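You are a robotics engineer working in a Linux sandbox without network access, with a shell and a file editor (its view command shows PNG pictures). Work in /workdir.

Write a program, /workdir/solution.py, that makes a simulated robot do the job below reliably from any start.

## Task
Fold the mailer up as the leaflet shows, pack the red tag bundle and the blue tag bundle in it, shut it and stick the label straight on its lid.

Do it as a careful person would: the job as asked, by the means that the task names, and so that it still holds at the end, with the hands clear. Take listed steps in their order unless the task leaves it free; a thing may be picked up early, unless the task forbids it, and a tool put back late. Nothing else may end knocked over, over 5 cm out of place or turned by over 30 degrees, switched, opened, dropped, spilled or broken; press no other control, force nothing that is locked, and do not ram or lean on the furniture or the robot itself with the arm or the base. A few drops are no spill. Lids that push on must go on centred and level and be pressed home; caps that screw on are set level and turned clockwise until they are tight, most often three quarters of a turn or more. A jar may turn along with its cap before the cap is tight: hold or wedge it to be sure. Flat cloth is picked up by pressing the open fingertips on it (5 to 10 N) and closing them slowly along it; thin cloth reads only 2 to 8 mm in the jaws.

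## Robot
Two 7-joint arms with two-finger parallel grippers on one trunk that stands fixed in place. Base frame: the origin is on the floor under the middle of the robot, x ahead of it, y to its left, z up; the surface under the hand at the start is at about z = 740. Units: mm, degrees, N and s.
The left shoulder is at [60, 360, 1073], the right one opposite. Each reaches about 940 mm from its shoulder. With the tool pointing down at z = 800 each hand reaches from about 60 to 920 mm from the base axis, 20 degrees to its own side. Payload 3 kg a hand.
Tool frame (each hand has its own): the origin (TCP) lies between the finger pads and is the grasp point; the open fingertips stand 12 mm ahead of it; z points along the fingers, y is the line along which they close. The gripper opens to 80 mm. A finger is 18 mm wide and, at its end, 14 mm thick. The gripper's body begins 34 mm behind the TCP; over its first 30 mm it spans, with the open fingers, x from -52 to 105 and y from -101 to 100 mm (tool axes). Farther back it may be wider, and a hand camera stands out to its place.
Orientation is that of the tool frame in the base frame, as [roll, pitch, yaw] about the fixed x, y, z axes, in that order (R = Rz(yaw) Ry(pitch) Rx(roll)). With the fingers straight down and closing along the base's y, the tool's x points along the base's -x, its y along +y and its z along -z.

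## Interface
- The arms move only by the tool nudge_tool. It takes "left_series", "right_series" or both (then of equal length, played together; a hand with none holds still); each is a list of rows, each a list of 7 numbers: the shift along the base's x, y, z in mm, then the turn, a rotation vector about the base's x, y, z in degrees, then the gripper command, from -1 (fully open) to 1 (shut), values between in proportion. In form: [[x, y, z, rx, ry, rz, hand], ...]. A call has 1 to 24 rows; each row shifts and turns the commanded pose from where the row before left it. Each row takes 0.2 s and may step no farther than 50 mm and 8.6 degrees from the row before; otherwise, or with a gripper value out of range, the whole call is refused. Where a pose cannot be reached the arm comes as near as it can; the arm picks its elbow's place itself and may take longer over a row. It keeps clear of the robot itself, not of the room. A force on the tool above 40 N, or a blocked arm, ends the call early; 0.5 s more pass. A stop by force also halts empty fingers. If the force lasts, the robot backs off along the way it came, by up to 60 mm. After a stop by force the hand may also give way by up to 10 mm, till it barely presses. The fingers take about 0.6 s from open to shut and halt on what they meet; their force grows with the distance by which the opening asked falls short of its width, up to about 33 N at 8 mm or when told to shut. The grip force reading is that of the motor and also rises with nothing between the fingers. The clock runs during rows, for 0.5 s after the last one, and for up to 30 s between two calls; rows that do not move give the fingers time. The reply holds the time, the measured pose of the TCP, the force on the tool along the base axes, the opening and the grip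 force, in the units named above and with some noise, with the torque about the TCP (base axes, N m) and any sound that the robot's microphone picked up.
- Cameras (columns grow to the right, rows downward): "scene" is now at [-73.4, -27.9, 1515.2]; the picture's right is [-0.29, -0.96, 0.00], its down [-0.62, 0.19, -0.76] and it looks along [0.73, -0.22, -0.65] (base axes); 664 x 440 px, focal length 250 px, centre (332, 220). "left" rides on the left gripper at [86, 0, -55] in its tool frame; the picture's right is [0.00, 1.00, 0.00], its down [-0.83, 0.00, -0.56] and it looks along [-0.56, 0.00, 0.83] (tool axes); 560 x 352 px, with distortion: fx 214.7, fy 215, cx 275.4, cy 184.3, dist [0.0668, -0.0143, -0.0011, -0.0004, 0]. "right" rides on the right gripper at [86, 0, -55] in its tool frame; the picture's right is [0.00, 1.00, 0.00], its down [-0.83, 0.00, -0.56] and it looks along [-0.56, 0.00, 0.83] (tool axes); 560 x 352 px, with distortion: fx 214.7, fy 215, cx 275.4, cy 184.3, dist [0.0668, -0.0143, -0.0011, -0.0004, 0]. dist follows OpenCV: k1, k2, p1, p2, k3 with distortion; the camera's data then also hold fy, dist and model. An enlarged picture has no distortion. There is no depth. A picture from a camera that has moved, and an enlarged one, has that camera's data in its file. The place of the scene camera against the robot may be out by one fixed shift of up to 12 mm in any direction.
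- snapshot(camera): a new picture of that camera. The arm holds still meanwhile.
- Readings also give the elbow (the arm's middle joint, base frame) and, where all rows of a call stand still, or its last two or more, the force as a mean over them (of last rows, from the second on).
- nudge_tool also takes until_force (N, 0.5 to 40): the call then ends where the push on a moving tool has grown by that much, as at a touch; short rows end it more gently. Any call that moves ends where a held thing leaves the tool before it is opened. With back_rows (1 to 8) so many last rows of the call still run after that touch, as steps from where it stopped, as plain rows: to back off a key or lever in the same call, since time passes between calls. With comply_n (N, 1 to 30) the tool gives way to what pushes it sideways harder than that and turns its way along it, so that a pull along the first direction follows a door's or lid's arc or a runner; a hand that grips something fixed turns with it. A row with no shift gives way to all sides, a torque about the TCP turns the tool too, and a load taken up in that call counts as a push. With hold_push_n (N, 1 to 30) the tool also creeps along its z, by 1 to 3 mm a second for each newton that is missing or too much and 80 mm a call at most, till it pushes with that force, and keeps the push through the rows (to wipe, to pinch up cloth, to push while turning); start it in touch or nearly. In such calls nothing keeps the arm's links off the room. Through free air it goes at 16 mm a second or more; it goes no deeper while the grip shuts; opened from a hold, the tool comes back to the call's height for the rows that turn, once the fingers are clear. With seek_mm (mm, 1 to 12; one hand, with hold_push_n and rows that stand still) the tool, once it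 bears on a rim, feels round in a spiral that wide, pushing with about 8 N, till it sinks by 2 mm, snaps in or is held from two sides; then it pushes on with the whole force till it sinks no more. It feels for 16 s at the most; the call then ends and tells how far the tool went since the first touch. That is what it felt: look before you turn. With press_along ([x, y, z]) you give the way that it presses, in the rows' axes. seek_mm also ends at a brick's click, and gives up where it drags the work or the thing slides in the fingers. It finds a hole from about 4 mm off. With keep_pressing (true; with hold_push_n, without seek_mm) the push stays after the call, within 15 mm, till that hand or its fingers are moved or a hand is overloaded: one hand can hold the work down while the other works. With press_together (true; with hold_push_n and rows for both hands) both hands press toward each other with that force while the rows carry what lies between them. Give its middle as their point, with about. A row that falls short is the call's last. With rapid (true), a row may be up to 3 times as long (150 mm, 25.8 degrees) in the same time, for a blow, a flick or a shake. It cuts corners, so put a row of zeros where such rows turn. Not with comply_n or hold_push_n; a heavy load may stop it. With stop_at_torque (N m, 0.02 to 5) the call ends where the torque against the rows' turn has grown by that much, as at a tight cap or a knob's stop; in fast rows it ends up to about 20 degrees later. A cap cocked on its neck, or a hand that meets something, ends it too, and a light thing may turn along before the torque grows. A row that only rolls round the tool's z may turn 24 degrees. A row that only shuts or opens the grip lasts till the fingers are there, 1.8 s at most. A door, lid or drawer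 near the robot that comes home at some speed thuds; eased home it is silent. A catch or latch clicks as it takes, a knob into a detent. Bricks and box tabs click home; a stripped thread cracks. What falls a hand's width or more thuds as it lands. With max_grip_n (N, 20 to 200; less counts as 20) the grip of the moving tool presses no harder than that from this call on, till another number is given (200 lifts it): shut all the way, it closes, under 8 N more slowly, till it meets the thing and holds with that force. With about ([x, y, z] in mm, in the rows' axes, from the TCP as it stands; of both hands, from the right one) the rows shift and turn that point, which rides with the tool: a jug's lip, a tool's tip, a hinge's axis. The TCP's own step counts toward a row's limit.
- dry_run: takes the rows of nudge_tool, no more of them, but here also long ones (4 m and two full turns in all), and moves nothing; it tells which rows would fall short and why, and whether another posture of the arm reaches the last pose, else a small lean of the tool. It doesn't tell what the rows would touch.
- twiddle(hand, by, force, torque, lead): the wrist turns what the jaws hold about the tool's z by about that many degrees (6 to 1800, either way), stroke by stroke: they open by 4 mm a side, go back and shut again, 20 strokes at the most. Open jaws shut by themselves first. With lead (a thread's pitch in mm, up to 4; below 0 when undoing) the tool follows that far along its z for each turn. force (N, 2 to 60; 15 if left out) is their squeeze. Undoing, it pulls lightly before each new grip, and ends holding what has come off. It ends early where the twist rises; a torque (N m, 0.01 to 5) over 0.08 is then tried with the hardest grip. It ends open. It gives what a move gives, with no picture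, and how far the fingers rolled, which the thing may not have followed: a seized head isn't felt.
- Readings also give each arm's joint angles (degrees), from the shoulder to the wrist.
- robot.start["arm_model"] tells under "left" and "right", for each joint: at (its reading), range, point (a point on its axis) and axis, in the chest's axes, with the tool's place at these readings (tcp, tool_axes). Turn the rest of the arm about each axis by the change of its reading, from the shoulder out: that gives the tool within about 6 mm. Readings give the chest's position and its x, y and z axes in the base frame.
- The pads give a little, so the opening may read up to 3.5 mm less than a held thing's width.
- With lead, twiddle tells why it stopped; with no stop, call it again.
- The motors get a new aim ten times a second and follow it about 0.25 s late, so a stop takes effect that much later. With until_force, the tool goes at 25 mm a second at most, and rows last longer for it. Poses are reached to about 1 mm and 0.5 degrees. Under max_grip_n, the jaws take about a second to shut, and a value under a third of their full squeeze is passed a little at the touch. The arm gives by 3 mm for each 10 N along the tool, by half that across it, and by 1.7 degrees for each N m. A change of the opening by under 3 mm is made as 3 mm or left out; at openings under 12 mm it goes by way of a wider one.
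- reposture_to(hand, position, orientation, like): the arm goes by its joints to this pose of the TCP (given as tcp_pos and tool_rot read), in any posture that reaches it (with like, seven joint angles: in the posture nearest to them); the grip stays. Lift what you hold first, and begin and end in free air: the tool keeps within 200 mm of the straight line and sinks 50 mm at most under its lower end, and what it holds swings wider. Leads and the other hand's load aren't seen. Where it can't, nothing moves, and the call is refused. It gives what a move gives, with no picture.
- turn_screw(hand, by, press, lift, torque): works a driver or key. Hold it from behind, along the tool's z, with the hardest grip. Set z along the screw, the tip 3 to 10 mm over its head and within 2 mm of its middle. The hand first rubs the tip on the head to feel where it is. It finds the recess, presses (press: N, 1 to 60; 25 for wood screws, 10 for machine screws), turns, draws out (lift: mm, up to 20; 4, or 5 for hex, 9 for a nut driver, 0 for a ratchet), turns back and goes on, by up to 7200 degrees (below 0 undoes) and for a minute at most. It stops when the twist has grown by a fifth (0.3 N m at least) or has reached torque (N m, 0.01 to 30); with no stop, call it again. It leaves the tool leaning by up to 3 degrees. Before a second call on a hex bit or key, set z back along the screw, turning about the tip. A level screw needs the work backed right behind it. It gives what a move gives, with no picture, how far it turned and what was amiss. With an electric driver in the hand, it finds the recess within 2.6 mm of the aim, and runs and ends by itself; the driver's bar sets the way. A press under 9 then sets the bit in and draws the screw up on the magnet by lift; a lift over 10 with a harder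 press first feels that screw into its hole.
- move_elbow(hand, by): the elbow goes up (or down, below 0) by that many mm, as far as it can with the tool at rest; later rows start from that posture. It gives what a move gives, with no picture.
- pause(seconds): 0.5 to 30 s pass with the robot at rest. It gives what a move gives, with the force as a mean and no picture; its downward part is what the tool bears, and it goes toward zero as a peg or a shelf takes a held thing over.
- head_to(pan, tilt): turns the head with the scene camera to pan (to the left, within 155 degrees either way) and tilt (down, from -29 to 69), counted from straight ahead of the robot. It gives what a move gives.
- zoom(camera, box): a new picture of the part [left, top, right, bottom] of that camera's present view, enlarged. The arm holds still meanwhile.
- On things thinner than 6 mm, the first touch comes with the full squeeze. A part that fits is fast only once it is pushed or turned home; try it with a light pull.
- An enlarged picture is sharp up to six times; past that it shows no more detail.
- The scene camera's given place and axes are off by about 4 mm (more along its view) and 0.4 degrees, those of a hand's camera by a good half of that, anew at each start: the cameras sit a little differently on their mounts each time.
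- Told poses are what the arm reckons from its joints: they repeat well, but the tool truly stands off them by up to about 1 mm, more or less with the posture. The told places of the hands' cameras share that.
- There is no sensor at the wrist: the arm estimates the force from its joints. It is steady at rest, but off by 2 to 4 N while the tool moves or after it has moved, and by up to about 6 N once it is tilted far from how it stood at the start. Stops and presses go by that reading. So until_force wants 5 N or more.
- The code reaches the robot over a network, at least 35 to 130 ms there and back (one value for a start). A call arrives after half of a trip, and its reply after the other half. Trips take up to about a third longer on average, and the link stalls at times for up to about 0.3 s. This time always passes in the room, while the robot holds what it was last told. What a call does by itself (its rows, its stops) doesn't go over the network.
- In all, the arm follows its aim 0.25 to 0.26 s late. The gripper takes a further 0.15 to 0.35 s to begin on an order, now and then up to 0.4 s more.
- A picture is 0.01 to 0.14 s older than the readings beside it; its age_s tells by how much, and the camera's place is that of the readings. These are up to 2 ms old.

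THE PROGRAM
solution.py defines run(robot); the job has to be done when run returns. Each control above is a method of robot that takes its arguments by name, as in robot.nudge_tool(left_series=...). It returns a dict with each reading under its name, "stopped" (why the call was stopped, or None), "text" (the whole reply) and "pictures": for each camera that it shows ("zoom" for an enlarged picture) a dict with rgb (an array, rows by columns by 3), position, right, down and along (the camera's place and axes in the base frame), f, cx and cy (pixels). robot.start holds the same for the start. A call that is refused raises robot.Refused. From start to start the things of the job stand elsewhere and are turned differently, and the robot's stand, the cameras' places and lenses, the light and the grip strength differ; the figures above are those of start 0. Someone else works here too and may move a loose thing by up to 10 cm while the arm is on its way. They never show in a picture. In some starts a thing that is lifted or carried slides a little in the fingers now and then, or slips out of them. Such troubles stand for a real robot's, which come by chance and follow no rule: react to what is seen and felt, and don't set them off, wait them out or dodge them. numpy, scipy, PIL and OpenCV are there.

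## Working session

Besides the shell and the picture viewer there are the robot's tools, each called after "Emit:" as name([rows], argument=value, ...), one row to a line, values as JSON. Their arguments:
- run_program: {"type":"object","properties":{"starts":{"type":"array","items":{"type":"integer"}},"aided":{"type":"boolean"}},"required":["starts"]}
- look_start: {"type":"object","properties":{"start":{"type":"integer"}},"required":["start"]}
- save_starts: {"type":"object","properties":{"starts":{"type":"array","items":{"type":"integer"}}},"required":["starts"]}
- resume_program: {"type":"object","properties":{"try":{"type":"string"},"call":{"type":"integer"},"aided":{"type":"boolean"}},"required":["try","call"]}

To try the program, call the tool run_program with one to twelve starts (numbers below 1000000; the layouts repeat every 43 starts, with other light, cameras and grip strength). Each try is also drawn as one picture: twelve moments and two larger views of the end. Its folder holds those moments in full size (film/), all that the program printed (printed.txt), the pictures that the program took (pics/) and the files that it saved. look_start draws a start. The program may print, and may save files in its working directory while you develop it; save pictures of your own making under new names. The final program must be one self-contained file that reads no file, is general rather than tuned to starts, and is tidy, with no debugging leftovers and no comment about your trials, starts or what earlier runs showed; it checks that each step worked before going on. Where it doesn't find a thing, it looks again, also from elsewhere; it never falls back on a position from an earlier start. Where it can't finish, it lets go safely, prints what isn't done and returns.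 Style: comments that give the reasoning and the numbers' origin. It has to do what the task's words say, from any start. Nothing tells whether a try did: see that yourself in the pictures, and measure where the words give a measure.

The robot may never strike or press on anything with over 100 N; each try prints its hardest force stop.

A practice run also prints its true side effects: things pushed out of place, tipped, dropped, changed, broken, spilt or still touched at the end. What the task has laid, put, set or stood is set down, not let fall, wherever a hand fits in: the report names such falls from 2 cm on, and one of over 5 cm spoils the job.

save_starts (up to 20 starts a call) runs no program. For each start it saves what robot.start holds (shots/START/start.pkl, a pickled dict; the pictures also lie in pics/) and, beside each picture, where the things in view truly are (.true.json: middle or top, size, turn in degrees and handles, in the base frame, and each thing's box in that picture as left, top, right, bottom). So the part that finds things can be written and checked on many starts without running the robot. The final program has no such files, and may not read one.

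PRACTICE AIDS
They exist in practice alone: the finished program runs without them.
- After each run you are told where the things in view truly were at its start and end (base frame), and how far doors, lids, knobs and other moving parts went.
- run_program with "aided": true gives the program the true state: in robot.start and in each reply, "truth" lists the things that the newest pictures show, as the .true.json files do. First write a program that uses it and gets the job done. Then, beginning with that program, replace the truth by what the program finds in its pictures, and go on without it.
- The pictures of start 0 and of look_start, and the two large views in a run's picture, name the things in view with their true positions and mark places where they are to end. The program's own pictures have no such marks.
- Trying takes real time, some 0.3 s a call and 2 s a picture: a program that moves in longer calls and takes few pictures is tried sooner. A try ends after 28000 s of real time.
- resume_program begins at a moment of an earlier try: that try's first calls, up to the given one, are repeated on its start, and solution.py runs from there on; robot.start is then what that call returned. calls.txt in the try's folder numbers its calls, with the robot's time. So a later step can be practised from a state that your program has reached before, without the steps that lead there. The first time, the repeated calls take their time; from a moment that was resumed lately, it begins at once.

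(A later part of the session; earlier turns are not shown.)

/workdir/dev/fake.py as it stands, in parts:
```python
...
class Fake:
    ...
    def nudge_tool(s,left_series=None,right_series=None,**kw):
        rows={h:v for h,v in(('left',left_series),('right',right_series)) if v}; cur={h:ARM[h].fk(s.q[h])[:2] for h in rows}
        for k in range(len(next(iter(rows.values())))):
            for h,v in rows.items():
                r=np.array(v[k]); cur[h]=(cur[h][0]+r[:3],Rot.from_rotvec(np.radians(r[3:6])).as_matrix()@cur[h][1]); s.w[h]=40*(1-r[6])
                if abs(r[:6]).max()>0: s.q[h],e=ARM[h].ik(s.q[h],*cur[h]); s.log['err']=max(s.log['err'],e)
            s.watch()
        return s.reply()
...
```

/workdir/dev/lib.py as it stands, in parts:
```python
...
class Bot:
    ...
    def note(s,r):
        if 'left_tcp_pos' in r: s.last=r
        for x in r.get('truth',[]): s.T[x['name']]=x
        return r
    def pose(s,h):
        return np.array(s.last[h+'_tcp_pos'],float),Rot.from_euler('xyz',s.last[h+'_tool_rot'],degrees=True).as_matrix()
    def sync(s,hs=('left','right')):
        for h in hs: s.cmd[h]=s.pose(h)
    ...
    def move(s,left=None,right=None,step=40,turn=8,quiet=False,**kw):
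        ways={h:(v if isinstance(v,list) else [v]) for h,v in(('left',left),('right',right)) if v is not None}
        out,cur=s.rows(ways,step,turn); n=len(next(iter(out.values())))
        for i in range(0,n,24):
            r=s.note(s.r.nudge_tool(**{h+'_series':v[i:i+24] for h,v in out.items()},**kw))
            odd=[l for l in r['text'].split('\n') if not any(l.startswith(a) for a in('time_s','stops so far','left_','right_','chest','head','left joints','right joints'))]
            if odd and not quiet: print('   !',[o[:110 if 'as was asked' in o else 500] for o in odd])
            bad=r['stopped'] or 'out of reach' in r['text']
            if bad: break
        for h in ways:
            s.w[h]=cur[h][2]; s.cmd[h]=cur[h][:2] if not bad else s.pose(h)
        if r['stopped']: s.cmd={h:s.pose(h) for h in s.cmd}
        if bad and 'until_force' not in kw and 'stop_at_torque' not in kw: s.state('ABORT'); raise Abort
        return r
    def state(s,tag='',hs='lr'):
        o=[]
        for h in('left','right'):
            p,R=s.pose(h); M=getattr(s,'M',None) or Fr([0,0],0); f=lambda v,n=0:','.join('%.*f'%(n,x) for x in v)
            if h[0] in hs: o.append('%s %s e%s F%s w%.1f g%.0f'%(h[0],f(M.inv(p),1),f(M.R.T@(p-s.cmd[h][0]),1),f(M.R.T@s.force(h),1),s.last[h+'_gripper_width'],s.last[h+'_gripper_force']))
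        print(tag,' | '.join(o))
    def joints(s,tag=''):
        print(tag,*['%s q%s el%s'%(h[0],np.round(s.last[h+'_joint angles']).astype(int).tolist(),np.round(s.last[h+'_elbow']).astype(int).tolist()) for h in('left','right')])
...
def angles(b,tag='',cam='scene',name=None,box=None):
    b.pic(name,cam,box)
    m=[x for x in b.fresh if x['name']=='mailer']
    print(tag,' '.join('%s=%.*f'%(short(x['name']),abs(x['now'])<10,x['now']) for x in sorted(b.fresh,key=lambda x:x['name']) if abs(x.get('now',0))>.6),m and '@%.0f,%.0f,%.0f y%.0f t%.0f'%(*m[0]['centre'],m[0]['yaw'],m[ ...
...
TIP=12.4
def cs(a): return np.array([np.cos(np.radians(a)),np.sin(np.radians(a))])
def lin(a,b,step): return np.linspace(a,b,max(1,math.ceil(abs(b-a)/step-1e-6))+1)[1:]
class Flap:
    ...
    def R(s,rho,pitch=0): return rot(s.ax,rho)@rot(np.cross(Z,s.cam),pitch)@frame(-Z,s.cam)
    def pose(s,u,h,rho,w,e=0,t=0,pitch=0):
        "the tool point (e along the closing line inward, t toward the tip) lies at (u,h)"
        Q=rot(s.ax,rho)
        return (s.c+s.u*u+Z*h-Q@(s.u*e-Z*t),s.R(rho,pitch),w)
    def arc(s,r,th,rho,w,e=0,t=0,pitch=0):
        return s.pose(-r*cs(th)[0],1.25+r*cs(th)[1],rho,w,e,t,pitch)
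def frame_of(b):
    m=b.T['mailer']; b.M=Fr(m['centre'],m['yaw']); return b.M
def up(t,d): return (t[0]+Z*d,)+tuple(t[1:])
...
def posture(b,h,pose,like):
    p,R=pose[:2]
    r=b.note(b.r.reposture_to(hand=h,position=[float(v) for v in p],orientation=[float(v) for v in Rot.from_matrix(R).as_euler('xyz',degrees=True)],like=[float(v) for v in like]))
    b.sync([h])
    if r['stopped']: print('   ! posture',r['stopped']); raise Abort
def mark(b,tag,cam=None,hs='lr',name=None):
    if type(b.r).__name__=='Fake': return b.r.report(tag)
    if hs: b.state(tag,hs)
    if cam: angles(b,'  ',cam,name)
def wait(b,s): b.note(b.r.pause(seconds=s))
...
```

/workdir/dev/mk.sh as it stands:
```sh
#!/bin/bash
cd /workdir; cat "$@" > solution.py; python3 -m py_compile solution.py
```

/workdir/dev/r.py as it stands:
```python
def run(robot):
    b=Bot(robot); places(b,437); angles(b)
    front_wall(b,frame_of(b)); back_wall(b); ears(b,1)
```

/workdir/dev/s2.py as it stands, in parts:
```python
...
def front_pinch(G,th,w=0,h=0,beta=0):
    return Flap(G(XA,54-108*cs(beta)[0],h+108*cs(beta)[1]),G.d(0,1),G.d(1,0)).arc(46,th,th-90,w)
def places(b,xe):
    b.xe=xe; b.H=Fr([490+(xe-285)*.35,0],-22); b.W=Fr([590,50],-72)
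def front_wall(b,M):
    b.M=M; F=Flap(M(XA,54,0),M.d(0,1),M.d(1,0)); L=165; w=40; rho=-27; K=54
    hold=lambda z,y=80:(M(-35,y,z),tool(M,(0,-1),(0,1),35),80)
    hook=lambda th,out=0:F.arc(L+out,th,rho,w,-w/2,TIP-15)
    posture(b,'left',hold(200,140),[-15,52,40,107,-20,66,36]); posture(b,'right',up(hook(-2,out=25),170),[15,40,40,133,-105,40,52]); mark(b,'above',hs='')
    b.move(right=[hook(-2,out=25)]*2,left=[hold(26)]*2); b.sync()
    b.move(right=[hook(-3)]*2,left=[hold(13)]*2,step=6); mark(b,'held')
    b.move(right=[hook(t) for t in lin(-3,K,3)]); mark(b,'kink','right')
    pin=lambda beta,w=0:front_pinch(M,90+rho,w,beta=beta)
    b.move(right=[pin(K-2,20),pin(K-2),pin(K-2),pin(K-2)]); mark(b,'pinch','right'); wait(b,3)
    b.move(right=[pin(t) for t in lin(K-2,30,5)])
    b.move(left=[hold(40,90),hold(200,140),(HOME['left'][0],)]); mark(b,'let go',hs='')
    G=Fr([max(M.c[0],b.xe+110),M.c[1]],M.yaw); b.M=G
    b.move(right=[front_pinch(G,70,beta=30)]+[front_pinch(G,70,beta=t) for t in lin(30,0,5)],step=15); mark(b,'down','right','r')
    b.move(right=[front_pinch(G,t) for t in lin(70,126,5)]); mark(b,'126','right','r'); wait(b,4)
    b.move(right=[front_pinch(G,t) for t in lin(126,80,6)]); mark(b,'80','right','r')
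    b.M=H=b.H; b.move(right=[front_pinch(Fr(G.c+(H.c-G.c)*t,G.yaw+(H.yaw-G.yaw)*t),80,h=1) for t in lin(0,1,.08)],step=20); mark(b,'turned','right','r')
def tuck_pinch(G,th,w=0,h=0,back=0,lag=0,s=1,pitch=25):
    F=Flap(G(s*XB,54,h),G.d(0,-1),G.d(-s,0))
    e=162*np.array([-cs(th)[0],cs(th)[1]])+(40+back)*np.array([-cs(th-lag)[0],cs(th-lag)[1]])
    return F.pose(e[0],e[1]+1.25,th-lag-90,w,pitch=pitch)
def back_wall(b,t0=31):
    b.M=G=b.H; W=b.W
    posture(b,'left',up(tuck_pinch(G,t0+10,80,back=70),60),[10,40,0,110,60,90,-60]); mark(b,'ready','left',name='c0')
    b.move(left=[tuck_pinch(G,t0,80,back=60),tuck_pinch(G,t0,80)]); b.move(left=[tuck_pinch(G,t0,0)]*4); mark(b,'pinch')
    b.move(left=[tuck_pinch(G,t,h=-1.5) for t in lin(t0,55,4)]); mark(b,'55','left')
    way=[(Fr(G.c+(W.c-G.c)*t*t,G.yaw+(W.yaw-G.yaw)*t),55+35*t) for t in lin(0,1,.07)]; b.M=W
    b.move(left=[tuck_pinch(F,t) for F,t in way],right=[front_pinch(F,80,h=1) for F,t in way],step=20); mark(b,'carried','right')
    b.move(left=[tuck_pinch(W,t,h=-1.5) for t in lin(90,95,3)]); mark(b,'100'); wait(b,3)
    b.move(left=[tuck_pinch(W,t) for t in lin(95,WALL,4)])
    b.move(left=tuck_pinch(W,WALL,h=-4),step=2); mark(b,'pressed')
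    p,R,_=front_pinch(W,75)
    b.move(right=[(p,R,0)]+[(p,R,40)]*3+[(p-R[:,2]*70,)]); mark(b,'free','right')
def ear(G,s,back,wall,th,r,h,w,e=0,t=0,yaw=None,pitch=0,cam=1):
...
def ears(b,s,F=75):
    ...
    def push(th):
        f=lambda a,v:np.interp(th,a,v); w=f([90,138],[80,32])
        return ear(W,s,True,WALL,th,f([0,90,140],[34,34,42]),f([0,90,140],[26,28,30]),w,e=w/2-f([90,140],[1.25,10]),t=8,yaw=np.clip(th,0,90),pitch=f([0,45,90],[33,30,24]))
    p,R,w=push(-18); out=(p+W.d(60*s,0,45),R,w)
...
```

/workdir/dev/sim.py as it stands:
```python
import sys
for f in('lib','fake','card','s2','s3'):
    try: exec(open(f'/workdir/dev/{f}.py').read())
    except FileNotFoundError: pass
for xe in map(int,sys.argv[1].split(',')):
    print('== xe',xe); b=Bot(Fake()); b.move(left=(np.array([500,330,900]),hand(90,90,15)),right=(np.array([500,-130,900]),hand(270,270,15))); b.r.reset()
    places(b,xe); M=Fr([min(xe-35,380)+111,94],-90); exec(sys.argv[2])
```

Emit:
resume_program(try="056_start9", call=20, aided=true)

```text
start 9: the program ran to its end; ended at 157 s after 52 calls; force stops 0; side effects: none; picture: runs/057_start9/film.png
truly, at the start (base frame, mm): mailer middle [561.0, -145.0, 741.0], turned -88.0 degrees; red tag bundle middle [630.0, 182.0, 748.0], turned -117.0 degrees; mailer inside top [565.0, -145.0, 743.0], turned -88.0 degrees; blue tag bundle middle [755.0, 134.0, 748.0], turned -159.0 degrees; label middle [728.0, -439.0, 815.0], turned -119.0 degrees; mailer right back ear middle [646.0, -251.0, 741.0], turned to 0.0 degrees (shut 90.0, open 0.0); mailer right wall top middle [566.0, -294.0, 741.0], turned to 0.0 degrees (shut 90.0, open 0.0); mailer right inner wall middle [567.0, -326.0, 741.0], turned to 0.0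 degrees (shut 90.0, open 0.0); mailer right outer wall middle [565.0, -262.0, 741.0], turned to -0.0 degrees (shut 90.0, open 0.0); mailer right lid wing middle [728.0, -238.0, 741.0], turned to 0.0 degrees (shut 90.0, open 0.0); mailer right front ear middle [483.0, -257.0, 741.0], turned to -0.0 degrees (shut 90.0, open 0.0); mailer back wall middle [644.0, -143.0, 741.0], turned to -0.0 degrees (shut 90.0, open 0.0); label feeder middle [764.0, -458.0, 777.0], turned -119.0 degrees; mailer lid middle [724.0, -140.0, 741.0], turned to -0.0 degrees (shut 90.0, open 0.0); mailer left inner wall middle [555.0, 35.0, 741.0], turned to 0.0 degrees (shut 90.0, open 0.0); mailer front wall middle [479.0, -148.0, 741.0], turned to 0.0 degrees (shut 90.0, open 0.0)
truly, at the end (base frame, mm): mailer middle [497.0, -13.0, 742.0], turned -48.0 degrees; red tag bundle middle [491.0, 378.0, 748.0], turned 90.0 degrees; mailer inside top [500.0, -10.0, 743.0], turned -48.0 degrees; blue tag bundle middle [490.0, 488.0, 748.0], turned 90.0 degrees; label middle [728.0, -439.0, 815.0], turned -119.0 degrees; mailer tuck flap middle [646.0, 122.0, 850.0], turned to 35.1 degrees (shut 90.0, open 0.0); mailer right back ear middle [627.0, -42.0, 755.0], turned to -0.0 degrees (shut 90.0, open 0.0); mailer right outer wall middle [575.0, -100.0, 742.0], turned to 0.1 degrees (shut 90.0, open 0.0); mailer right lid wing middle [672.0, 14.0, 799.0], turned to 0.0 degrees (shut 90.0, open 0.0); mailer back wall middle [555.0, 40.0, 756.0], turned to 29.7 degrees (shut 90.0, open 0.0); mailer right front ear middle [522.0, -136.0, 767.0], turned to 0.2 degrees (shut 90.0, open 0.0); mailer right wall top middle [596.0, -123.0, 742.0], turned to 0.1 degrees (shut 90.0, open 0.0); mailer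 lid middle [606.0, 86.0, 798.0], turned to 3.2 degrees (shut 90.0, open 0.0); mailer front wall middle [449.0, -56.0, 768.0], turned to 68.6 degrees (shut 90.0, open 0.0); mailer right inner wall middle [617.0, -147.0, 742.0], turned to -0.0 degrees (shut 90.0, open 0.0); mailer left lid wing middle [541.0, 159.0, 799.0], turned to 0.0 degrees (shut 90.0, open 0.0)
truly, parts that move: mailer right back ear turns from 90 (shut) to 0 (open) degrees: 0 at the start, 0 to 0 on the way, -0 at the end; mailer right wall top turns from 90 (shut) to 0 (open) degrees: 0 at the start, 0 to 0.1 on the way, 0.1 at the end; mailer right inner wall turns from 90 (shut) to 0 (open) degrees: 0 at the start, 0 to 0 on the way, -0 at the end; mailer right outer wall turns from 90 (shut) to 0 (open) degrees: -0 at the start, -0 to 0.5 on the way, 0.1 at the end; mailer right lid wing turns from 90 (shut) to 0 (open) degrees: 0 at the start, 0 to 0 on the way, 0 at the end; mailer right front ear turns from 90 (shut) to 0 (open) degrees: -0 at the start, -0 to 0.2 on the way, 0.2 at the end; mailer back wall turns from 90 (shut) to 0 (open) degrees: -0 at the start, -0.5 to 67.4 on the way, 29.7 at the end; mailer lid turns from 90 (shut) to 0 (open) degrees: -0 at the start, -2.7 to 16.1 on the way, 3.2 at the end

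   BW=50 FW=5.4 L=0.7 @520,93,784 y-90 t51
pinch l -34.5,81.8,18.2 e0.5,1.8,5.2 F1.0,-2.8,11.1 w79.6 g0 | r 43.8,-33.3,126.8 e-0.2,0.1,-0.5 F0.5,0.2,-1.7 w2.8 g40
   BW=49 FW=12 L=0.7 @519,93,783 y-90 t50
down r 43.6,-69.5,45.7 e-0.4,0.2,1.2 F1.1,0.5,4.5 w2.8 g40
   BW=22 FW=69 @548,93,741 y-90 t0
126 r 44.6,-25.8,40.0 e0.6,1.2,1.5 F1.0,-0.1,7.7 w2.8 g40
   BW=22 FW=126 @547,92,741 y-90 t0
80 r 43.0,-61.8,48.4 e-1.0,0.2,1.8 F-0.6,1.6,6.4 w2.8 g40
   BW=21 FW=80 @547,94,741 y-90 t0
turned r 44.0,-62.1,48.3 e-0.0,-0.2,0.7 F-0.4,0.6,3.8 w2.8 g40
   BW=20 FW=80 @544,1,742 y-22 t0
ready l -44.7,259.7,239.3 e0.0,0.0,0.0 F-0.4,1.2,0.0 w79.6 g0 | r 44.1,-62.2,48.3 e0.1,-0.2,0.7 F-0.3,0.2,3.8 w2.8 g40
   BW=20 FW=80 @544,1,742 y-22 t0
pinch l -47.5,237.5,108.5 e-2.5,10.3,3.2 F-6.9,17.7,8.6 w0.0 g31 | r 47.3,-68.0,48.6 e3.3,-6.0,1.0 F5.3,-14.2,7.8 w3.4 g40
55 l -45.5,170.9,166.1 e-0.5,1.0,0.9 F-0.9,3.7,0.3 w0.0 g31 | r 45.7,-64.0,47.9 e1.7,-2.0,0.3 F1.0,-6.2,6.4 w2.9 g40
   BW=32 FW=81 L=10 TF=62 @544,-3,741 y-22 t0
carried l -45.5,54.5,204.2 e-0.5,0.5,1.0 F-0.6,1.1,1.9 w0.0 g31 | r 44.3,-62.6,47.9 e0.3,-0.6,0.3 F1.4,-1.7,4.0 w2.8 g40
   BW=63 FW=80 L=15 TF=60 @589,49,741 y-72 t0
100 l -45.8,36.8,202.2 e-0.8,0.4,1.2 F-1.9,2.6,3.7 w0.0 g31 | r 44.4,-62.5,47.8 e0.4,-0.5,0.2 F0.5,-1.6,3.1 w2.8 g40
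pressed l -45.2,82.6,198.5 e-0.2,0.5,1.2 F-1.4,1.9,3.4 w0.0 g31 | r 44.8,-62.2,47.8 e0.8,-0.2,0.2 F1.8,-0.5,3.3 w2.8 g40
free l -45.1,81.7,196.5 e-0.1,-0.4,-0.8 F-1.5,0.9,-0.4 w0.0 g31 | r 44.9,-83.5,112.3 e0.9,0.6,-1.0 F0.4,-0.7,-0.3 w39.8 g0
   BW=32 FW=72 L=3.8 TF=35 @514,-26,748 y-45 t7
behind l -45.2,81.8,197.7 e-0.2,-0.3,0.4 F-0.6,-0.6,1.4 w0.0 g31 | r 121.9,30.6,36.9 e0.0,0.0,0.0 F1.1,1.8,-0.2 w79.8 g0
   BW=32 FW=72 L=3.8 TF=35 @514,-27,742 y-45 t0
back ear l -45.3,81.9,197.7 e-0.3,-0.2,0.4 F-1.1,0.1,-0.1 w0.0 g31 | r 47.9,28.6,43.1 e0.2,0.3,0.6 F0.3,1.0,0.2 w31.8 g0
   BW=31 FW=72 L=3.3 TF=35 @497,-11,770 y-49 t31
out r 71.8,-20.0,132.4 e0.4,-0.7,0.0 F1.9,-0.4,-0.3 w79.8 g0
   BW=30 FW=70 L=3.3 TF=35 @491,-14,770 y-52 t31
pinch r 120.1,-62.6,39.4 e0.1,-0.7,1.0 F1.5,-0.7,1.0 w0.0 g28
   BW=30 FW=69 L=3.2 TF=35 @496,-13,741 y-48 t0
front ear l -45.2,81.8,197.7 e-0.2,-0.3,0.4 F-0.0,-1.4,0.0 w0.0 g31 | r 58.4,-39.1,44.7 e-0.6,-0.2,1.4 F2.4,1.0,0.3 w0.0 g28
   BW=30 FW=69 L=3.2 TF=35 @497,-13,742 y-48 t0
ears l -45.2,82.0,197.6 e-0.2,-0.1,0.3 F-0.5,0.4,-1.0 w0.0 g31 | r 89.8,-43.6,116.7 e-0.0,-0.6,0.6 F2.1,0.9,1.4 w30.0 g0
   BW=30 FW=69 L=3.2 TF=35 @497,-13,742 y-48 t0
```

```bash
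cd /workdir; python3 - <<'E'
f='dev/s2.py'; s=open(f).read()
s=s.replace("K=54","K=58").replace("t0=31","t0=24")
s=s.replace("""    b.move(left=[tuck_pinch(G,t0,80,back=60),tuck_pinch(G,t0,80)]); b.move(left=[tuck_pinch(G,t0,0)]*4); mark(b,'pinch')
    b.move(left=[tuck_pinch(G,t,h=-1.5) for t in lin(t0,55,4)]); mark(b,'55','left')""","""    b.move(left=[tuck_pinch(G,t0,80,back=60,lag=-10),tuck_pinch(G,t0,80,lag=-10)]); b.move(left=[tuck_pinch(G,t0,0,lag=-10)]*4); mark(b,'pinch')
    if b.last['left_gripper_width']<2: raise Abort
    b.move(left=[tuck_pinch(G,t,h=-1,lag=np.interp(t,[t0,36],[-10,0])) for t in lin(t0,55,4)]); mark(b,'55','left')""")
s=s.replace("up(tuck_pinch(G,t0+10,80,back=70),60)","up(tuck_pinch(G,t0,80,back=60,lag=-15),120)")
open(f,'w').write(s)
E
dev/mk.sh dev/lib.py dev/s2.py dev/r.py; python3 dev/sim.py 285,485 "front_wall(b,M); back_wall(b)" | egrep "kink|ready|pinch|55 "
```

```text
kink       gap   45 wrist/hand    L  52@4 R  32@4 low  72 err 0 [-17,45,42,122,-18,58,38] [18,11,39,140,-65,32,23]
pinch      gap   56 wrist/hand    L  52@4 R  33@4 low  72 err 0 [-17,45,42,122,-18,58,38] [19,13,38,141,-69,32,27]
ready      gap  260 finger/hand   L  37@4 R  28@8 low 129 err 0 [2,2,-8,137,67,63,-60] [-21,41,45,130,-59,23,-87]
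pinch      gap  178 finger/hand   L  38@4 R  28@8 low 106 err 0 [3,24,-4,135,84,61,-81] [-21,41,45,130,-59,23,-87]
55         gap  143 finger/hand   L  30@4 R  28@8 low 116 err 0 [16,4,2,144,84,34,-71] [-21,41,45,130,-59,23,-87]
kink       gap   40 wrist/hand    L  41@2 R  42@8 low  72 err 0 [-11,58,38,92,-20,74,34] [0,26,47,126,-74,38,13]
pinch      gap   50 wrist/hand    L  41@2 R  43@8 low  72 err 0 [-11,58,38,92,-20,74,34] [2,27,46,127,-77,38,17]
ready      gap  260 finger/hand   L  51@4 R  41@8 low 129 err 0 [4,12,-10,123,67,65,-58] [-28,54,53,117,-65,36,-91]
pinch      gap  178 finger/hand   L  51@4 R  41@8 low 106 err 0 [4,31,-5,122,82,63,-75] [-28,54,53,117,-65,36,-91]
55         gap  143 finger/hand   L  41@8 R  41@8 low 116 err 0 [17,13,-3,133,78,36,-66] [-28,54,53,117,-65,36,-91]
```

Emit:
resume_program(try="056_start9", call=20, aided=true)

```text
start 9: the program ran to its end; ended at 158 s after 52 calls; force stops 0; side effects: order box flap is still touched; picture: runs/058_start9/film.png
truly, at the start (base frame, mm): mailer middle [561.0, -145.0, 741.0], turned -88.0 degrees; red tag bundle middle [630.0, 182.0, 748.0], turned -117.0 degrees; mailer inside top [565.0, -145.0, 743.0], turned -88.0 degrees; blue tag bundle middle [755.0, 134.0, 748.0], turned -159.0 degrees; label middle [728.0, -439.0, 815.0], turned -119.0 degrees; mailer right back ear middle [646.0, -251.0, 741.0], turned to 0.0 degrees (shut 90.0, open 0.0); mailer right wall top middle [566.0, -294.0, 741.0], turned to 0.0 degrees (shut 90.0, open 0.0); mailer right inner wall middle [567.0, -326.0, 741.0], turned to 0.0 degrees (shut 90.0, open 0.0); mailer right outer wall middle [565.0, -262.0, 741.0], turned to -0.0 degrees (shut 90.0, open 0.0); mailer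 right lid wing middle [728.0, -238.0, 741.0], turned to 0.0 degrees (shut 90.0, open 0.0); mailer right front ear middle [483.0, -257.0, 741.0], turned to -0.0 degrees (shut 90.0, open 0.0); mailer back wall middle [644.0, -143.0, 741.0], turned to -0.0 degrees (shut 90.0, open 0.0); label feeder middle [764.0, -458.0, 777.0], turned -119.0 degrees; mailer lid middle [724.0, -140.0, 741.0], turned to -0.0 degrees (shut 90.0, open 0.0); mailer left inner wall middle [555.0, 35.0, 741.0], turned to 0.0 degrees (shut 90.0, open 0.0); mailer front wall middle [479.0, -148.0, 741.0], turned to 0.0 degrees (shut 90.0, open 0.0)
truly, at the end (base frame, mm): mailer middle [576.0, 46.0, 742.0], turned -72.0 degrees; red tag bundle middle [491.0, 378.0, 748.0], turned 90.0 degrees; mailer inside top [579.0, 47.0, 743.0], turned -72.0 degrees; blue tag bundle middle [490.0, 488.0, 748.0], turned 90.0 degrees; label middle [728.0, -439.0, 815.0], turned -119.0 degrees; mailer tuck flap middle [666.0, 76.0, 923.0], turned to 3.3 degrees (shut 90.0, open 0.0); mailer right front ear middle [565.0, -52.0, 774.0], turned to 78.7 degrees (shut 90.0, open 0.0); mailer lid middle [653.0, 71.0, 847.0], turned to 6.1 degrees (shut 90.0, open 0.0); mailer left lid wing middle [623.0, 164.0, 848.0], turned to 0.0 degrees (shut 90.0, open 0.0); mailer right back ear middle [639.0, -22.0, 775.0], turned to 91.6 degrees (shut 90.0, open 0.0); mailer right lid wing middle [684.0, -22.0, 848.0], turned to 0.0 degrees (shut 90.0, open 0.0); mailer right outer wall middle [612.0, -65.0, 742.0], turned to 0.5 degrees (shut 90.0, open 0.0); mailer front wall middle [516.0, 27.0, 768.0], turned to 72.6 degrees (shut 90.0, open 0.0); mailer right wall top middle [622.0, -95.0, 742.0], turned to 0.5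 degrees (shut 90.0, open 0.0); mailer right inner wall middle [632.0, -125.0, 743.0], turned to 0.0 degrees (shut 90.0, open 0.0); mailer back wall middle [635.0, 65.0, 769.0], turned to 72.5 degrees (shut 90.0, open 0.0)
truly, parts that move: mailer right back ear turns from 90 (shut) to 0 (open) degrees: 0 at the start, 0 to 157.5 on the way, 91.6 at the end; mailer right wall top turns from 90 (shut) to 0 (open) degrees: 0 at the start, 0 to 0.5 on the way, 0.5 at the end; mailer right inner wall turns from 90 (shut) to 0 (open) degrees: 0 at the start, 0 to 0 on the way, 0 at the end; mailer right outer wall turns from 90 (shut) to 0 (open) degrees: -0 at the start, -0 to 2.5 on the way, 0.5 at the end; mailer right lid wing turns from 90 (shut) to 0 (open) degrees: 0 at the start, 0 to 0 on the way, 0 at the end; mailer right front ear turns from 90 (shut) to 0 (open) degrees: -0 at the start, -0 to 136.8 on the way, 78.7 at the end; mailer back wall turns from 90 (shut) to 0 (open) degrees: -0 at the start, -0.5 to 88.5 on the way, 72.5 at the end; mailer lid turns from 90 (shut) to 0 (open) degrees: -0 at the start, -0.8 to 11.8 on the way, 6.1 at the end
 w79.4 g0 | r 43.1,-28.7,130.3 e-0.9,-1.4,-1.5 F-4.4,2.2,1.4 w2.8 g40
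   BW=52 FW=10 @522,93,785 y-90 t53
down r 43.1,-71.4,46.1 e-0.9,-1.7,1.6 F1.9,0.2,8.4 w2.8 g40
   BW=24 FW=68 LOW=0.7 @547,92,741 y-90 t0
126 r 43.9,-27.7,39.7 e-0.1,-0.7,1.2 F0.8,0.9,9.0 w2.8 g39
   BW=23 FW=127 @544,92,741 y-90 t0
80 r 42.5,-63.6,48.6 e-1.5,-1.6,2.0 F0.8,-0.8,10.5 w2.8 g40
   BW=23 FW=80 @546,93,741 y-90 t0
turned r 41.3,-61.5,48.0 e-2.7,0.5,0.4 F-3.3,-0.3,9.8 w2.8 g40
   BW=21 FW=80 @543,2,741 y-22 t0
ready l -45.2,279.5,250.8 e0.0,0.0,0.0 F-0.4,1.8,-0.1 w79.6 g0 | r 41.5,-61.6,48.0 e-2.5,0.4,0.4 F-1.0,-1.5,8.1 w2.8 g40
   BW=21 FW=80 @543,2,742 y-22 t0
pinch l -44.7,235.9,89.1 e0.3,0.8,-0.4 F0.2,0.8,0.2 w2.8 g40 | r 41.6,-61.6,47.9 e-2.4,0.4,0.3 F0.2,-1.4,9.1 w2.8 g40
55 l -44.8,170.6,165.9 e0.2,0.8,0.2 F-0.0,4.6,1.2 w2.8 g40 | r 41.8,-61.7,48.0 e-2.2,0.2,0.4 F1.9,-1.3,8.6 w2.8 g40
   BW=50 FW=80 L=6.7 TF=-1.9 @543,2,742 y-22 t0
carried l -44.7,54.2,203.3 e0.3,0.2,0.0 F-1.6,1.6,1.8 w2.8 g40 | r 43.2,-64.2,48.4 e-0.8,-2.2,0.8 F4.1,-3.6,9.1 w2.8 g40
   BW=82 FW=82 L=8.7 TF=-1.6 @587,49,743 y-72 t1
100 l -45.1,36.8,200.5 e-0.1,0.5,-0.5 F-0.1,1.8,1.4 w2.8 g40 | r 43.0,-63.9,48.4 e-1.0,-1.9,0.8 F3.1,-2.2,8.4 w2.8 g40
pressed l -44.8,83.8,198.8 e0.2,1.7,1.5 F-1.9,-0.3,4.7 w2.8 g40 | r 42.7,-63.5,48.5 e-1.3,-1.5,0.9 F1.9,-0.8,9.3 w2.8 g40
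free l -44.5,83.1,197.1 e0.5,1.0,-0.2 F-0.3,0.2,-1.0 w2.8 g40 | r 43.4,-85.5,111.1 e-0.6,-1.5,-2.2 F1.4,0.8,0.1 w39.8 g0
   BW=74 FW=72 L=5.4 TF=2.8 @578,46,742 y-72 t0
behind l -44.3,82.8,197.0 e0.7,0.7,-0.3 F-0.5,-0.5,1.8 w2.8 g40 | r 122.6,30.6,36.7 e0.0,0.0,0.0 F1.3,0.5,0.7 w79.8 g0
   BW=72 FW=72 L=5.3 TF=3.8 @575,45,742 y-72 t0
back ear l -45.9,84.3,199.2 e-0.9,2.2,1.9 F-3.3,2.4,3.4 w2.8 g40 | r 46.8,27.9,43.7 e-0.9,-0.4,1.2 F-0.0,-3.9,0.8 w32.2 g0
   BW=66 FW=72 L=12 RBE=157 ROW=2.2 TF=4.2 @568,52,745 y-72 t2
out r 71.2,-19.6,133.5 e-0.2,-0.3,1.1 F-0.1,0.3,-0.1 w80.0 g0
   BW=68 FW=72 L=7.9 RBE=92 ROW=1.7 TF=5.5 @566,49,744 y-72 t2
pinch r 121.1,-63.1,38.2 e1.1,-1.2,-0.2 F3.7,-4.1,1.0 w2.8 g40
   BW=77 FW=77 L=7.4 RBE=92 RFE=1.4 ROW=1.0 TF=-1.1 @586,55,744 y-73 t2
front ear l -44.6,83.1,197.6 e0.4,1.0,0.3 F0.3,0.6,2.8 w2.8 g40 | r 57.6,-39.0,44.2 e-1.4,-0.0,0.9 F-2.8,1.2,1.2 w2.8 g40
   BW=75 FW=77 L=6.9 RBE=92 RFE=137 ROW=0.9 TF=1.6 @583,46,743 y-71 t1
ears l -44.9,82.8,196.6 e0.1,0.7,-0.7 F0.2,-0.3,0.0 w2.8 g40 | r 89.2,-43.4,117.1 e-0.7,-0.4,1.0 F1.6,0.1,0.8 w29.8 g0
   BW=72 FW=73 L=6.1 RBE=92 RFE=79 TF=3.3 @576,46,742 y-72 t0
```

```bash
cd /workdir; python3 - <<'E'
f='dev/s2.py'; s=open(f).read()
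s=s.replace("WALL=82","WALL=84").replace("b.move(left=tuck_pinch(W,WALL,h=-4),step=2); mark(b,'pressed')","press(b,'left'); mark(b,'pressed')")
s=s.replace("def back_wall","""def press(b,h,n=9):
    b.note(b.r.nudge_tool(**{h+'_series':[[0,0,0,0,0,0,1]]*6},hold_push_n=n,press_along=[0,0,-1],keep_pressing=True)); b.sync([h])
def back_wall""")
s=s.replace("ear(W,s,True,WALL,th","ear(W,s,True,WALL-3,th")
s=s[:s.index('def run')]
open(f,'w').write(s)
E
cat > dev/s3.py <<'E'
def side(b,s):
    W=b.M=b.W; h,o=('right','left')[::s]; go=lambda l,**k:b.move(**{h:l},**k); hold=lambda l,**k:b.move(**{o:l},**k)
    F=Flap(W(88.3*s,0,0),W.d(-s,0),W.d(0,-1))
    hook=lambda u,z,w=60:F.pose(u,z,-35,w,-w/2,TIP-13)
    posture(b,h,up(hook(-150,21),170),[0,50,35,100,-60,80,0]); mark(b,'over',hs='')
    b.move(**{h:[hook(-150,21)],o:[tuck_pinch(W,WALL,h=42,s=s)]}); mark(b,'lifted',h)
    go([hook(-122,21),hook(-120,34)],step=6); mark(b,'hooked',h,h[0])
    hold([tuck_pinch(W,WALL,h=1,s=s)],step=8); press(b,o); mark(b,'lowered',h)
    def lift(t):
        w=np.interp(t,[25,50],[60,24]); return F.arc(120,t,-35,w,-w/2,TIP-13,pitch=np.interp(t,[30,70],[0,10]))
    go([lift(t) for t in lin(18,82,4)]); mark(b,'raised',h); wait(b,3)
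    go([lift(t) for t in lin(82,42,8)]); p,R,_=lift(38); go([(p,R,50),(p-R[:,2]*30,),]); mark(b,'sprung',h,h[0])
def roll(b,s):
    W=b.M=b.W; h,o=('right','left')[::s]; go=lambda l,**k:b.move(**{h:l},**k); w=50
    F=Flap(W(88.3*s,-8,0),W.d(-s,0),W.d(0,-1)); back=w/2+14
    def push(t,out=0):
        return F.pose(-104*cs(t)[0]-1.25*cs(t)[1]-np.interp(t,[35,75],[14,0])-out,1.25+104*cs(t)[1],-30,w,back,TIP,pitch=8)
    def over(a):
        d=np.interp(a,[0,90],[47,58]); return F.pose(d*cs(a)[1]-1.25*cs(a)[0],58.25+d*cs(a)[0]+1.25*cs(a)[1],np.interp(a,[0,80],[-30,0]),w,back,TIP,pitch=np.interp(a,[40,90],[8,4]))
    go([up(push(38,35),70),push(38,35)]); b.sync([h]); mark(b,'behind',h,h[0])
    go([push(t) for t in lin(34,90,5)]); mark(b,'upright',h,name='r0')
    go([over(a) for a in lin(0,45,7)]); mark(b,'45',h,name='r1')
    go([over(a) for a in lin(45,90,7)]); mark(b,'90',h,name='r2')
    dn=lambda z,w=w,x=-5:F.pose(x,z,0,w,-w/2,TIP,pitch=4)
    go([dn(42),dn(42,w,-3),dn(24,w,-3)],step=4); mark(b,'down',h,name='r3')
    for v in(40,30,20,12): go([dn(24,v,-2)]*2)
    mark(b,'near',h,name='r4'); go([dn(24,0,4)]*4); mark(b,'shut',h,name='r5')
    go([dn(24,30,-10)]*3+[dn(110,30,-10)]); mark(b,'off',h,name='r6')
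E
cat > dev/r.py <<'E'
def run(robot):
    b=Bot(robot); places(b,437); angles(b)
    front_wall(b,frame_of(b)); back_wall(b); ears(b,1); side(b,1); roll(b,1)
E
dev/mk.sh dev/lib.py dev/s2.py dev/s3.py dev/r.py; python3 dev/sim.py 437 "front_wall(b,M); back_wall(b); ears(b,1); side(b,1); roll(b,1)" | tail -22
```

```text
pressed    gap   50 hand/flange   L  35@8 R  39@8 low 129 err 0 [21,20,-2,114,38,41,-80] [-10,46,44,117,-66,34,-28]
free       gap   69 hand/hand     L  46@8 R  33@8 low 124 err 0 [21,20,-2,114,38,41,-80] [-15,34,49,126,-64,30,-25]
behind     gap   69 hand/hand     L  46@8 R  35@8 low  98 err 0 [21,20,-2,114,38,41,-80] [-16,62,44,90,-8,49,-87]
back ear   gap   38 hand/flange   L  46@8 R  14@8 low  98 err 0 [21,20,-2,114,38,41,-80] [44,44,-10,105,7,17,13]
out        gap   39 hand/flange   L  46@8 R  14@8 low 119 err 0 [21,20,-2,114,38,41,-80] [24,25,8,122,7,15,-12]
pinch      gap   51 hand/hand     L  46@8 R  16@8 low 118 err 0 [21,20,-2,114,38,41,-80] [50,35,-17,125,31,11,79]
front ear  gap   74 hand/flange   L  46@8 R  16@8 low 119 err 0 [21,20,-2,114,38,41,-80] [30,36,3,119,-18,14,-17]
ears       gap   63 hand/hand     L  46@8 R  19@8 low 124 err 0 [21,20,-2,114,38,41,-80] [39,25,-7,124,0,20,22]
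over       gap   63 hand/hand     L  46@8 R  25@8 low 116 err 0 [21,20,-2,114,38,41,-80] [-49,58,73,105,-23,56,9]
lifted     gap  191 hand/hand     L  47@8 R  29@2 low  96 err 0 [21,17,-3,113,35,45,-77] [-40,70,58,102,-31,44,5]
hooked     gap  189 finger/hand   L  50@8 R  29@2 low  96 err 0 [21,17,-3,113,35,45,-77] [-39,69,59,104,-31,42,8]
lowered    gap  175 finger/hand   L  46@8 R  30@2 low 109 err 0 [21,20,-2,114,38,41,-80] [-39,69,59,104,-31,42,8]
raised     gap   82 hand/hand     L  46@8 R  31@8 low 122 err 0 [21,20,-2,114,38,41,-80] [-36,59,62,115,-33,26,21]
sprung     gap   98 hand/hand     L  46@8 R  32@8 low 145 err 0 [21,20,-2,114,38,41,-80] [-43,64,64,108,-29,43,10]
behind     gap  201 hand/hand     L  46@8 R  35@2 low 120 err 0 [21,20,-2,114,38,41,-80] [-46,64,58,110,-35,35,7]
upright    gap  118 hand/hand     L  46@8 R  34@8 low 121 err 0 [21,20,-2,114,38,41,-80] [-36,59,59,115,-36,29,20]
45         gap   70 hand/hand     L  46@8 R  34@8 low 165 err 0 [21,20,-2,114,38,41,-80] [-21,47,50,113,-42,32,35]
90         gap   57 finger/hand   L  46@8 R  38@8 low 155 err 0 [21,20,-2,114,38,41,-80] [-7,47,42,106,-47,42,44]
down       gap   54 hand/flange   L  46@8 R  44@8 low 119 err 0 [21,20,-2,114,38,41,-80] [-4,51,39,104,-50,39,45]
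near       gap   58 hand/flange   L  46@8 R  44@8 low 119 err 0 [21,20,-2,114,38,41,-80] [-6,50,39,105,-50,39,44]
shut       gap   72 hand/flange   L  46@8 R  44@8 low 119 err 0 [21,20,-2,114,38,41,-80] [-6,50,39,105,-50,39,44]
off        gap   44 hand/hand     L  46@8 R  44@8 low 119 err 0 [21,20,-2,114,38,41,-80] [-11,41,46,108,-43,45,40]
```

Emit:
resume_program(try="056_start9", call=20, aided=true)

```text
start 9: the program ran to its end; ended at 81 s after 13 calls; force stops 1, the hardest at 40 N; side effects: order box front is still touched; picture: runs/059_start9/film.png
truly, at the start (base frame, mm): mailer middle [561.0, -145.0, 741.0], turned -88.0 degrees; red tag bundle middle [630.0, 182.0, 748.0], turned -117.0 degrees; mailer inside top [565.0, -145.0, 743.0], turned -88.0 degrees; blue tag bundle middle [755.0, 134.0, 748.0], turned -159.0 degrees; label middle [728.0, -439.0, 815.0], turned -119.0 degrees; mailer right back ear middle [646.0, -251.0, 741.0], turned to 0.0 degrees (shut 90.0, open 0.0); mailer right wall top middle [566.0, -294.0, 741.0], turned to 0.0 degrees (shut 90.0, open 0.0); mailer right inner wall middle [567.0, -326.0, 741.0], turned to 0.0 degrees (shut 90.0, open 0.0); mailer right outer wall middle [565.0, -262.0, 741.0], turned to -0.0 degrees (shut 90.0, open 0.0); mailer right lid wing middle [728.0, -238.0, 741.0], turned to 0.0 degrees (shut 90.0, open 0.0); mailer right front ear middle [483.0, -257.0, 741.0], turned to -0.0 degrees (shut 90.0, open 0.0); mailer back wall middle [644.0, -143.0, 741.0], turned to -0.0 degrees (shut 90.0, open 0.0); label feeder middle [764.0, -458.0, 777.0], turned -119.0 degrees; mailer lid middle [724.0, -140.0, 741.0], turned to -0.0 degrees (shut 90.0, open 0.0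); mailer left inner wall middle [555.0, 35.0, 741.0], turned to 0.0 degrees (shut 90.0, open 0.0); mailer front wall middle [479.0, -148.0, 741.0], turned to 0.0 degrees (shut 90.0, open 0.0)
truly, at the end (base frame, mm): mailer middle [547.0, 93.0, 742.0], turned -90.0 degrees; red tag bundle middle [491.0, 378.0, 748.0], turned 90.0 degrees; mailer inside top [551.0, 93.0, 743.0], turned -90.0 degrees; blue tag bundle middle [490.0, 488.0, 748.0], turned 90.0 degrees; label middle [728.0, -439.0, 815.0], turned -119.0 degrees; mailer front wall middle [483.0, 93.0, 768.0], turned to 68.6 degrees (shut 90.0, open 0.0); mailer right front ear middle [483.0, -15.0, 767.0], turned to 0.0 degrees (shut 90.0, open 0.0); mailer right outer wall middle [546.0, -24.0, 742.0], turned to 0.7 degrees (shut 90.0, open 0.0); mailer left front ear middle [483.0, 202.0, 767.0], turned to 0.1 degrees (shut 90.0, open 0.0); mailer back wall middle [627.0, 93.0, 753.0], turned to 23.7 degrees (shut 90.0, open 0.0); mailer right inner wall middle [546.0, -87.0, 743.0], turned to 0.0 degrees (shut 90.0, open 0.0); mailer right back ear middle [625.0, -16.0, 752.0], turned to 0.0 degrees (shut 90.0, open 0.0); mailer left outer wall middle [547.0, 210.0, 742.0], turned to 0.6 degrees (shut 90.0, open 0.0); mailer left wall top middle [547.0, 242.0, 742.0], turned to 0.1 degrees (shut 90.0, open 0.0); mailer left back ear middle [626.0, 201.0, 752.0], turned to 0.0 degrees (shut 90.0, open 0.0); mailer lid middle [701.0, 92.0, 785.0], turned to 0.2 degrees (shut 90.0, open 0.0)
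truly, parts that move: mailer right back ear turns from 90 (shut) to 0 (open) degrees: 0 at the start, 0 to 0 on the way, 0 at the end; mailer right wall top turns from 90 (shut) to 0 (open) degrees: 0 at the start, 0 to 0.1 on the way, 0.1 at the end; mailer right inner wall turns from 90 (shut) to 0 (open) degrees: 0 at the start, 0 to 0 on the way, 0 at the end; mailer right outer wall turns from 90 (shut) to 0 (open) degrees: -0 at the start, -0 to 0.7 on the way, 0.7 at the end; mailer right lid wing turns from 90 (shut) to 0 (open) degrees: 0 at the start, 0 to 0 on the way, 0 at the end; mailer right front ear turns from 90 (shut) to 0 (open) degrees: -0 at the start, -0 to -0 on the way, 0 at the end; mailer back wall turns from 90 (shut) to 0 (open) degrees: -0 at the start, -0.5 to 53.7 on the way, 23.7 at the end; mailer lid turns from 90 (shut) to 0 (open) degrees: -0 at the start, -0 to 0.6 on the way, 0.2 at the end
  @496,93,742 y-90 t0
held l -34.6,80.9,17.7 e0.4,0.9,4.7 F-1.5,-6.0,13.6 w79.4 g0 | r 42.4,-94.4,2.2 e-1.6,-2.6,2.8 F0.1,-6.4,6.0 w39.8 g0
kink l -34.2,82.3,18.1 e0.8,2.3,5.1 F-0.5,-2.9,12.9 w79.4 g0 | r 43.9,-16.8,146.4 e-0.1,-2.4,-1.5 F1.5,-1.1,1.1 w40.2 g1
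   BW=54 FW=5.3 @523,93,786 y-90 t54
pinch l -34.1,82.3,18.1 e0.9,2.3,5.1 F-0.3,-3.0,12.8 w79.4 g0 | r 43.4,-28.4,130.1 e-0.6,-1.1,-1.7 F0.3,1.0,-0.9 w2.8 g40
   BW=52 FW=9.5 @522,93,785 y-90 t53
   ! ['stopped in row 10 (right hand): the force on the tool passed its limit at 40 N (the readings are from after the stop); the commanded pose is now the measured one']
ABORT l -376.0,-75.6,290.3 e0.0,0.0,0.0 F-0.5,-2.9,-0.9 w79.6 g0 | r 42.6,-71.4,46.0 e0.0,0.0,0.0 F1.4,-0.6,2.7 w2.8 g40
```

```bash
cd /workdir; grep -n -A100 '^pressed' runs/059*/printed.txt | head -30 | cut -c1-170
```

```text
(no output)
```

```bash
cd /workdir; python3 - <<'E'
f='dev/s2.py'; s=open(f).read()
s=s.replace("L=165; w=40","L=165; w=46").replace("hook(-2,out=25)","hook(-1,out=25)").replace("right=[hook(-3)]*2","right=[hook(-1)]*2").replace("lin(-3,K,3)","lin(-1,K,3)")
s=s.replace(".arc(46,th,th-90,w)",".arc(46 if beta>10 else 47,th,th-90,w)")
s=s.replace("for t in lin(30,0,5)],step=15); mark","for t in lin(30,3,5)]+[front_pinch(G,70,beta=t) for t in lin(3,0,.75)],step=15); mark")
open(f,'w').write(s)
E
grep -n "lin(30,3" dev/s2.py | head -2; dev/mk.sh dev/lib.py dev/s2.py dev/s3.py dev/r.py
```

```text
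19:    b.move(right=[front_pinch(G,70,beta=30)]+[front_pinch(G,70,beta=t) for t in lin(30,3,5)]+[front_pinch(G,70,beta=t) for t in lin(3,0,.75)],step=15); mark(b,'down','right','r')
```

Emit:
resume_program(try="056_start9", call=20, aided=true)

```text
start 9: the program ran to its end; ended at 66 s after 6 calls; force stops 0; side effects: order box front is still touched; order box back is still touched; order box left back ear is still touched; picture: runs/060_start9/film.png
truly, at the start (base frame, mm): mailer middle [561.0, -145.0, 741.0], turned -88.0 degrees; red tag bundle middle [630.0, 182.0, 748.0], turned -117.0 degrees; mailer inside top [565.0, -145.0, 743.0], turned -88.0 degrees; blue tag bundle middle [755.0, 134.0, 748.0], turned -159.0 degrees; label middle [728.0, -439.0, 815.0], turned -119.0 degrees; mailer right back ear middle [646.0, -251.0, 741.0], turned to 0.0 degrees (shut 90.0, open 0.0); mailer right wall top middle [566.0, -294.0, 741.0], turned to 0.0 degrees (shut 90.0, open 0.0); mailer right inner wall middle [567.0, -326.0, 741.0], turned to 0.0 degrees (shut 90.0, open 0.0); mailer right outer wall middle [565.0, -262.0, 741.0], turned to -0.0 degrees (shut 90.0, open 0.0); mailer right lid wing middle [728.0, -238.0, 741.0], turned to 0.0 degrees (shut 90.0, open 0.0); mailer right front ear middle [483.0, -257.0, 741.0], turned to -0.0 degrees (shut 90.0, open 0.0); mailer back wall middle [644.0, -143.0, 741.0], turned to -0.0 degrees (shut 90.0, open 0.0); label feeder middle [764.0, -458.0, 777.0], turned -119.0 degrees; mailer lid middle [724.0, -140.0, 741.0], turned to -0.0 degrees (shut 90.0, open 0.0); mailer left inner wall middle [555.0, 35.0, 741.0], turned to 0.0 degrees (shut 90.0, open 0.0); mailer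 front wall middle [479.0, -148.0, 741.0], turned to 0.0 degrees (shut 90.0, open 0.0)
truly, at the end (base frame, mm): mailer middle [521.0, 92.0, 785.0], turned -90.0 degrees; red tag bundle middle [491.0, 378.0, 748.0], turned 90.0 degrees; mailer inside top [524.0, 92.0, 783.0], turned -90.0 degrees; blue tag bundle middle [490.0, 488.0, 748.0], turned 90.0 degrees; label middle [728.0, -439.0, 815.0], turned -119.0 degrees; mailer back wall middle [581.0, 92.0, 742.0], turned to 53.3 degrees (shut 90.0, open 0.0); mailer front wall middle [474.0, 92.0, 853.0], turned to 5.1 degrees (shut 90.0, open 0.0); mailer right front ear middle [475.0, -17.0, 852.0], turned to 0.0 degrees (shut 90.0, open 0.0); mailer left back ear middle [579.0, 201.0, 742.0], turned to 0.0 degrees (shut 90.0, open 0.0); mailer lid middle [662.0, 92.0, 742.0], turned to 0.5 degrees (shut 90.0, open 0.0); mailer left outer wall middle [521.0, 209.0, 786.0], turned to 0.7 degrees (shut 90.0, open 0.0); mailer left lid wing middle [662.0, 190.0, 742.0], turned to 0.1 degrees (shut 90.0, open 0.0); mailer left wall top middle [521.0, 241.0, 786.0], turned to 0.1 degrees (shut 90.0, open 0.0); mailer right outer wall middle [521.0, -25.0, 786.0], turned to 0.5 degrees (shut 90.0, open 0.0); mailer right back ear middle [580.0, -16.0, 742.0], turned to 0.0 degrees (shut 90.0, open 0.0); mailer left front ear middle [474.0, 200.0, 852.0], turned to 0.0 degrees (shut 90.0, open 0.0)
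truly, parts that move: mailer right back ear turns from 90 (shut) to 0 (open) degrees: 0 at the start, 0 to 0 on the way, 0 at the end; mailer right wall top turns from 90 (shut) to 0 (open) degrees: 0 at the start, 0 to 0.1 on the way, 0.1 at the end; mailer right inner wall turns from 90 (shut) to 0 (open) degrees: 0 at the start, 0 to 0 on the way, 0 at the end; mailer right outer wall turns from 90 (shut) to 0 (open) degrees: -0 at the start, -0 to 0.5 on the way, 0.5 at the end; mailer right lid wing turns from 90 (shut) to 0 (open) degrees: 0 at the start, 0 to 0 on the way, 0 at the end; mailer right front ear turns from 90 (shut) to 0 (open) degrees: -0 at the start, -0 to -0 on the way, 0 at the end; mailer back wall turns from 90 (shut) to 0 (open) degrees: -0 at the start, -0 to 53.3 on the way, 53.3 at the end; mailer lid turns from 90 (shut) to 0 (open) degrees: -0 at the start, -0 to 0.5 on the way, 0.5 at the end
  @496,93,742 y-90 t0
held l -34.2,81.1,17.7 e0.8,1.1,4.7 F-1.6,-6.3,14.9 w79.6 g0 | r 43.5,-88.8,6.4 e-0.5,0.5,-0.1 F-0.0,-0.4,-1.6 w45.8 g0
   ! ['right hand out of reach, approached as far as the arm can: row 20 (row 20: the arm would meet the other arm; short by 5.0 mm and 0.0 degrees)']
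ABORT l -33.8,82.6,18.0 e1.2,2.6,5.0 F-0.7,-3.4,14.3 w79.6 g0 | r 44.0,-16.7,146.6 e0.0,0.0,0.0 F0.9,-0.6,-1.1 w45.8 g1
```

```bash
cd /workdir; python3 - <<'E'
f='dev/s2.py'; s=open(f).read()
s=s.replace("XA=44","XA=50").replace("hold=lambda z,y=80:(M(-35,y,z)","hold=lambda z,y=88:(M(-48,y,z)").replace("hold(40,90)","hold(40,98)").replace("[-15,52,40,107,-20,66,36]","[-22,56,50,105,-25,72,30]")
open(f,'w').write(s)
f='dev/lib.py'; s=open(f).read()
s=s.replace("s.state('ABORT');","s.state('ABORT'); s.joints();")
open(f,'w').write(s)
E
dev/mk.sh dev/lib.py dev/s2.py dev/s3.py dev/r.py;  python3 dev/sim.py 285,437,485 "front_wall(b,M)" | egrep "above|kink|pinch|let go"
```

```text
above      gap   52 hand/hand     L  26@4 R  24@4 low 193 err 0 [-33,35,62,111,-13,83,37] [29,-4,41,150,-47,32,20]
kink       gap   68 wrist/hand    L  49@2 R  31@4 low  72 err 0 [-25,50,47,121,-26,61,42] [20,9,36,141,-65,30,22]
pinch      gap   80 wrist/hand    L  49@2 R  32@4 low  72 err 0 [-25,50,47,121,-26,61,42] [21,12,36,142,-69,31,27]
let go     gap   75 cam/hand      L  49@2 R  32@4 low  72 err 0 [-78,8,69,119,-12,93,-5] [25,16,35,142,-77,33,38]
above      gap  124 hand/hand     L  26@4 R  33@4 low 216 err 0 [-15,53,50,75,-20,99,34] [0,10,53,139,-62,33,15]
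kink       gap   60 wrist/hand    L  37@2 R  41@8 low  72 err 0 [-16,62,44,90,-27,77,36] [1,25,45,126,-73,36,12]
pinch      gap   72 wrist/hand    L  37@2 R  41@8 low  72 err 0 [-16,62,44,90,-27,77,36] [3,26,44,128,-76,36,17]
let go     gap   75 cam/hand      L  37@2 R  41@8 low  72 err 0 [-71,6,60,119,-10,93,-6] [6,28,42,130,-83,36,26]
above      gap  124 hand/hand     L  26@4 R  33@4 low 216 err 0 [-15,53,50,75,-20,99,34] [0,10,53,139,-62,33,15]
kink       gap   60 wrist/hand    L  37@2 R  41@8 low  72 err 0 [-16,62,44,90,-27,77,36] [1,25,45,126,-73,36,12]
pinch      gap   72 wrist/hand    L  37@2 R  41@8 low  72 err 0 [-16,62,44,90,-27,77,36] [3,26,44,128,-76,36,17]
let go     gap   75 cam/hand      L  37@2 R  41@8 low  72 err 0 [-71,6,60,119,-10,93,-6] [6,28,42,130,-83,36,26]
```

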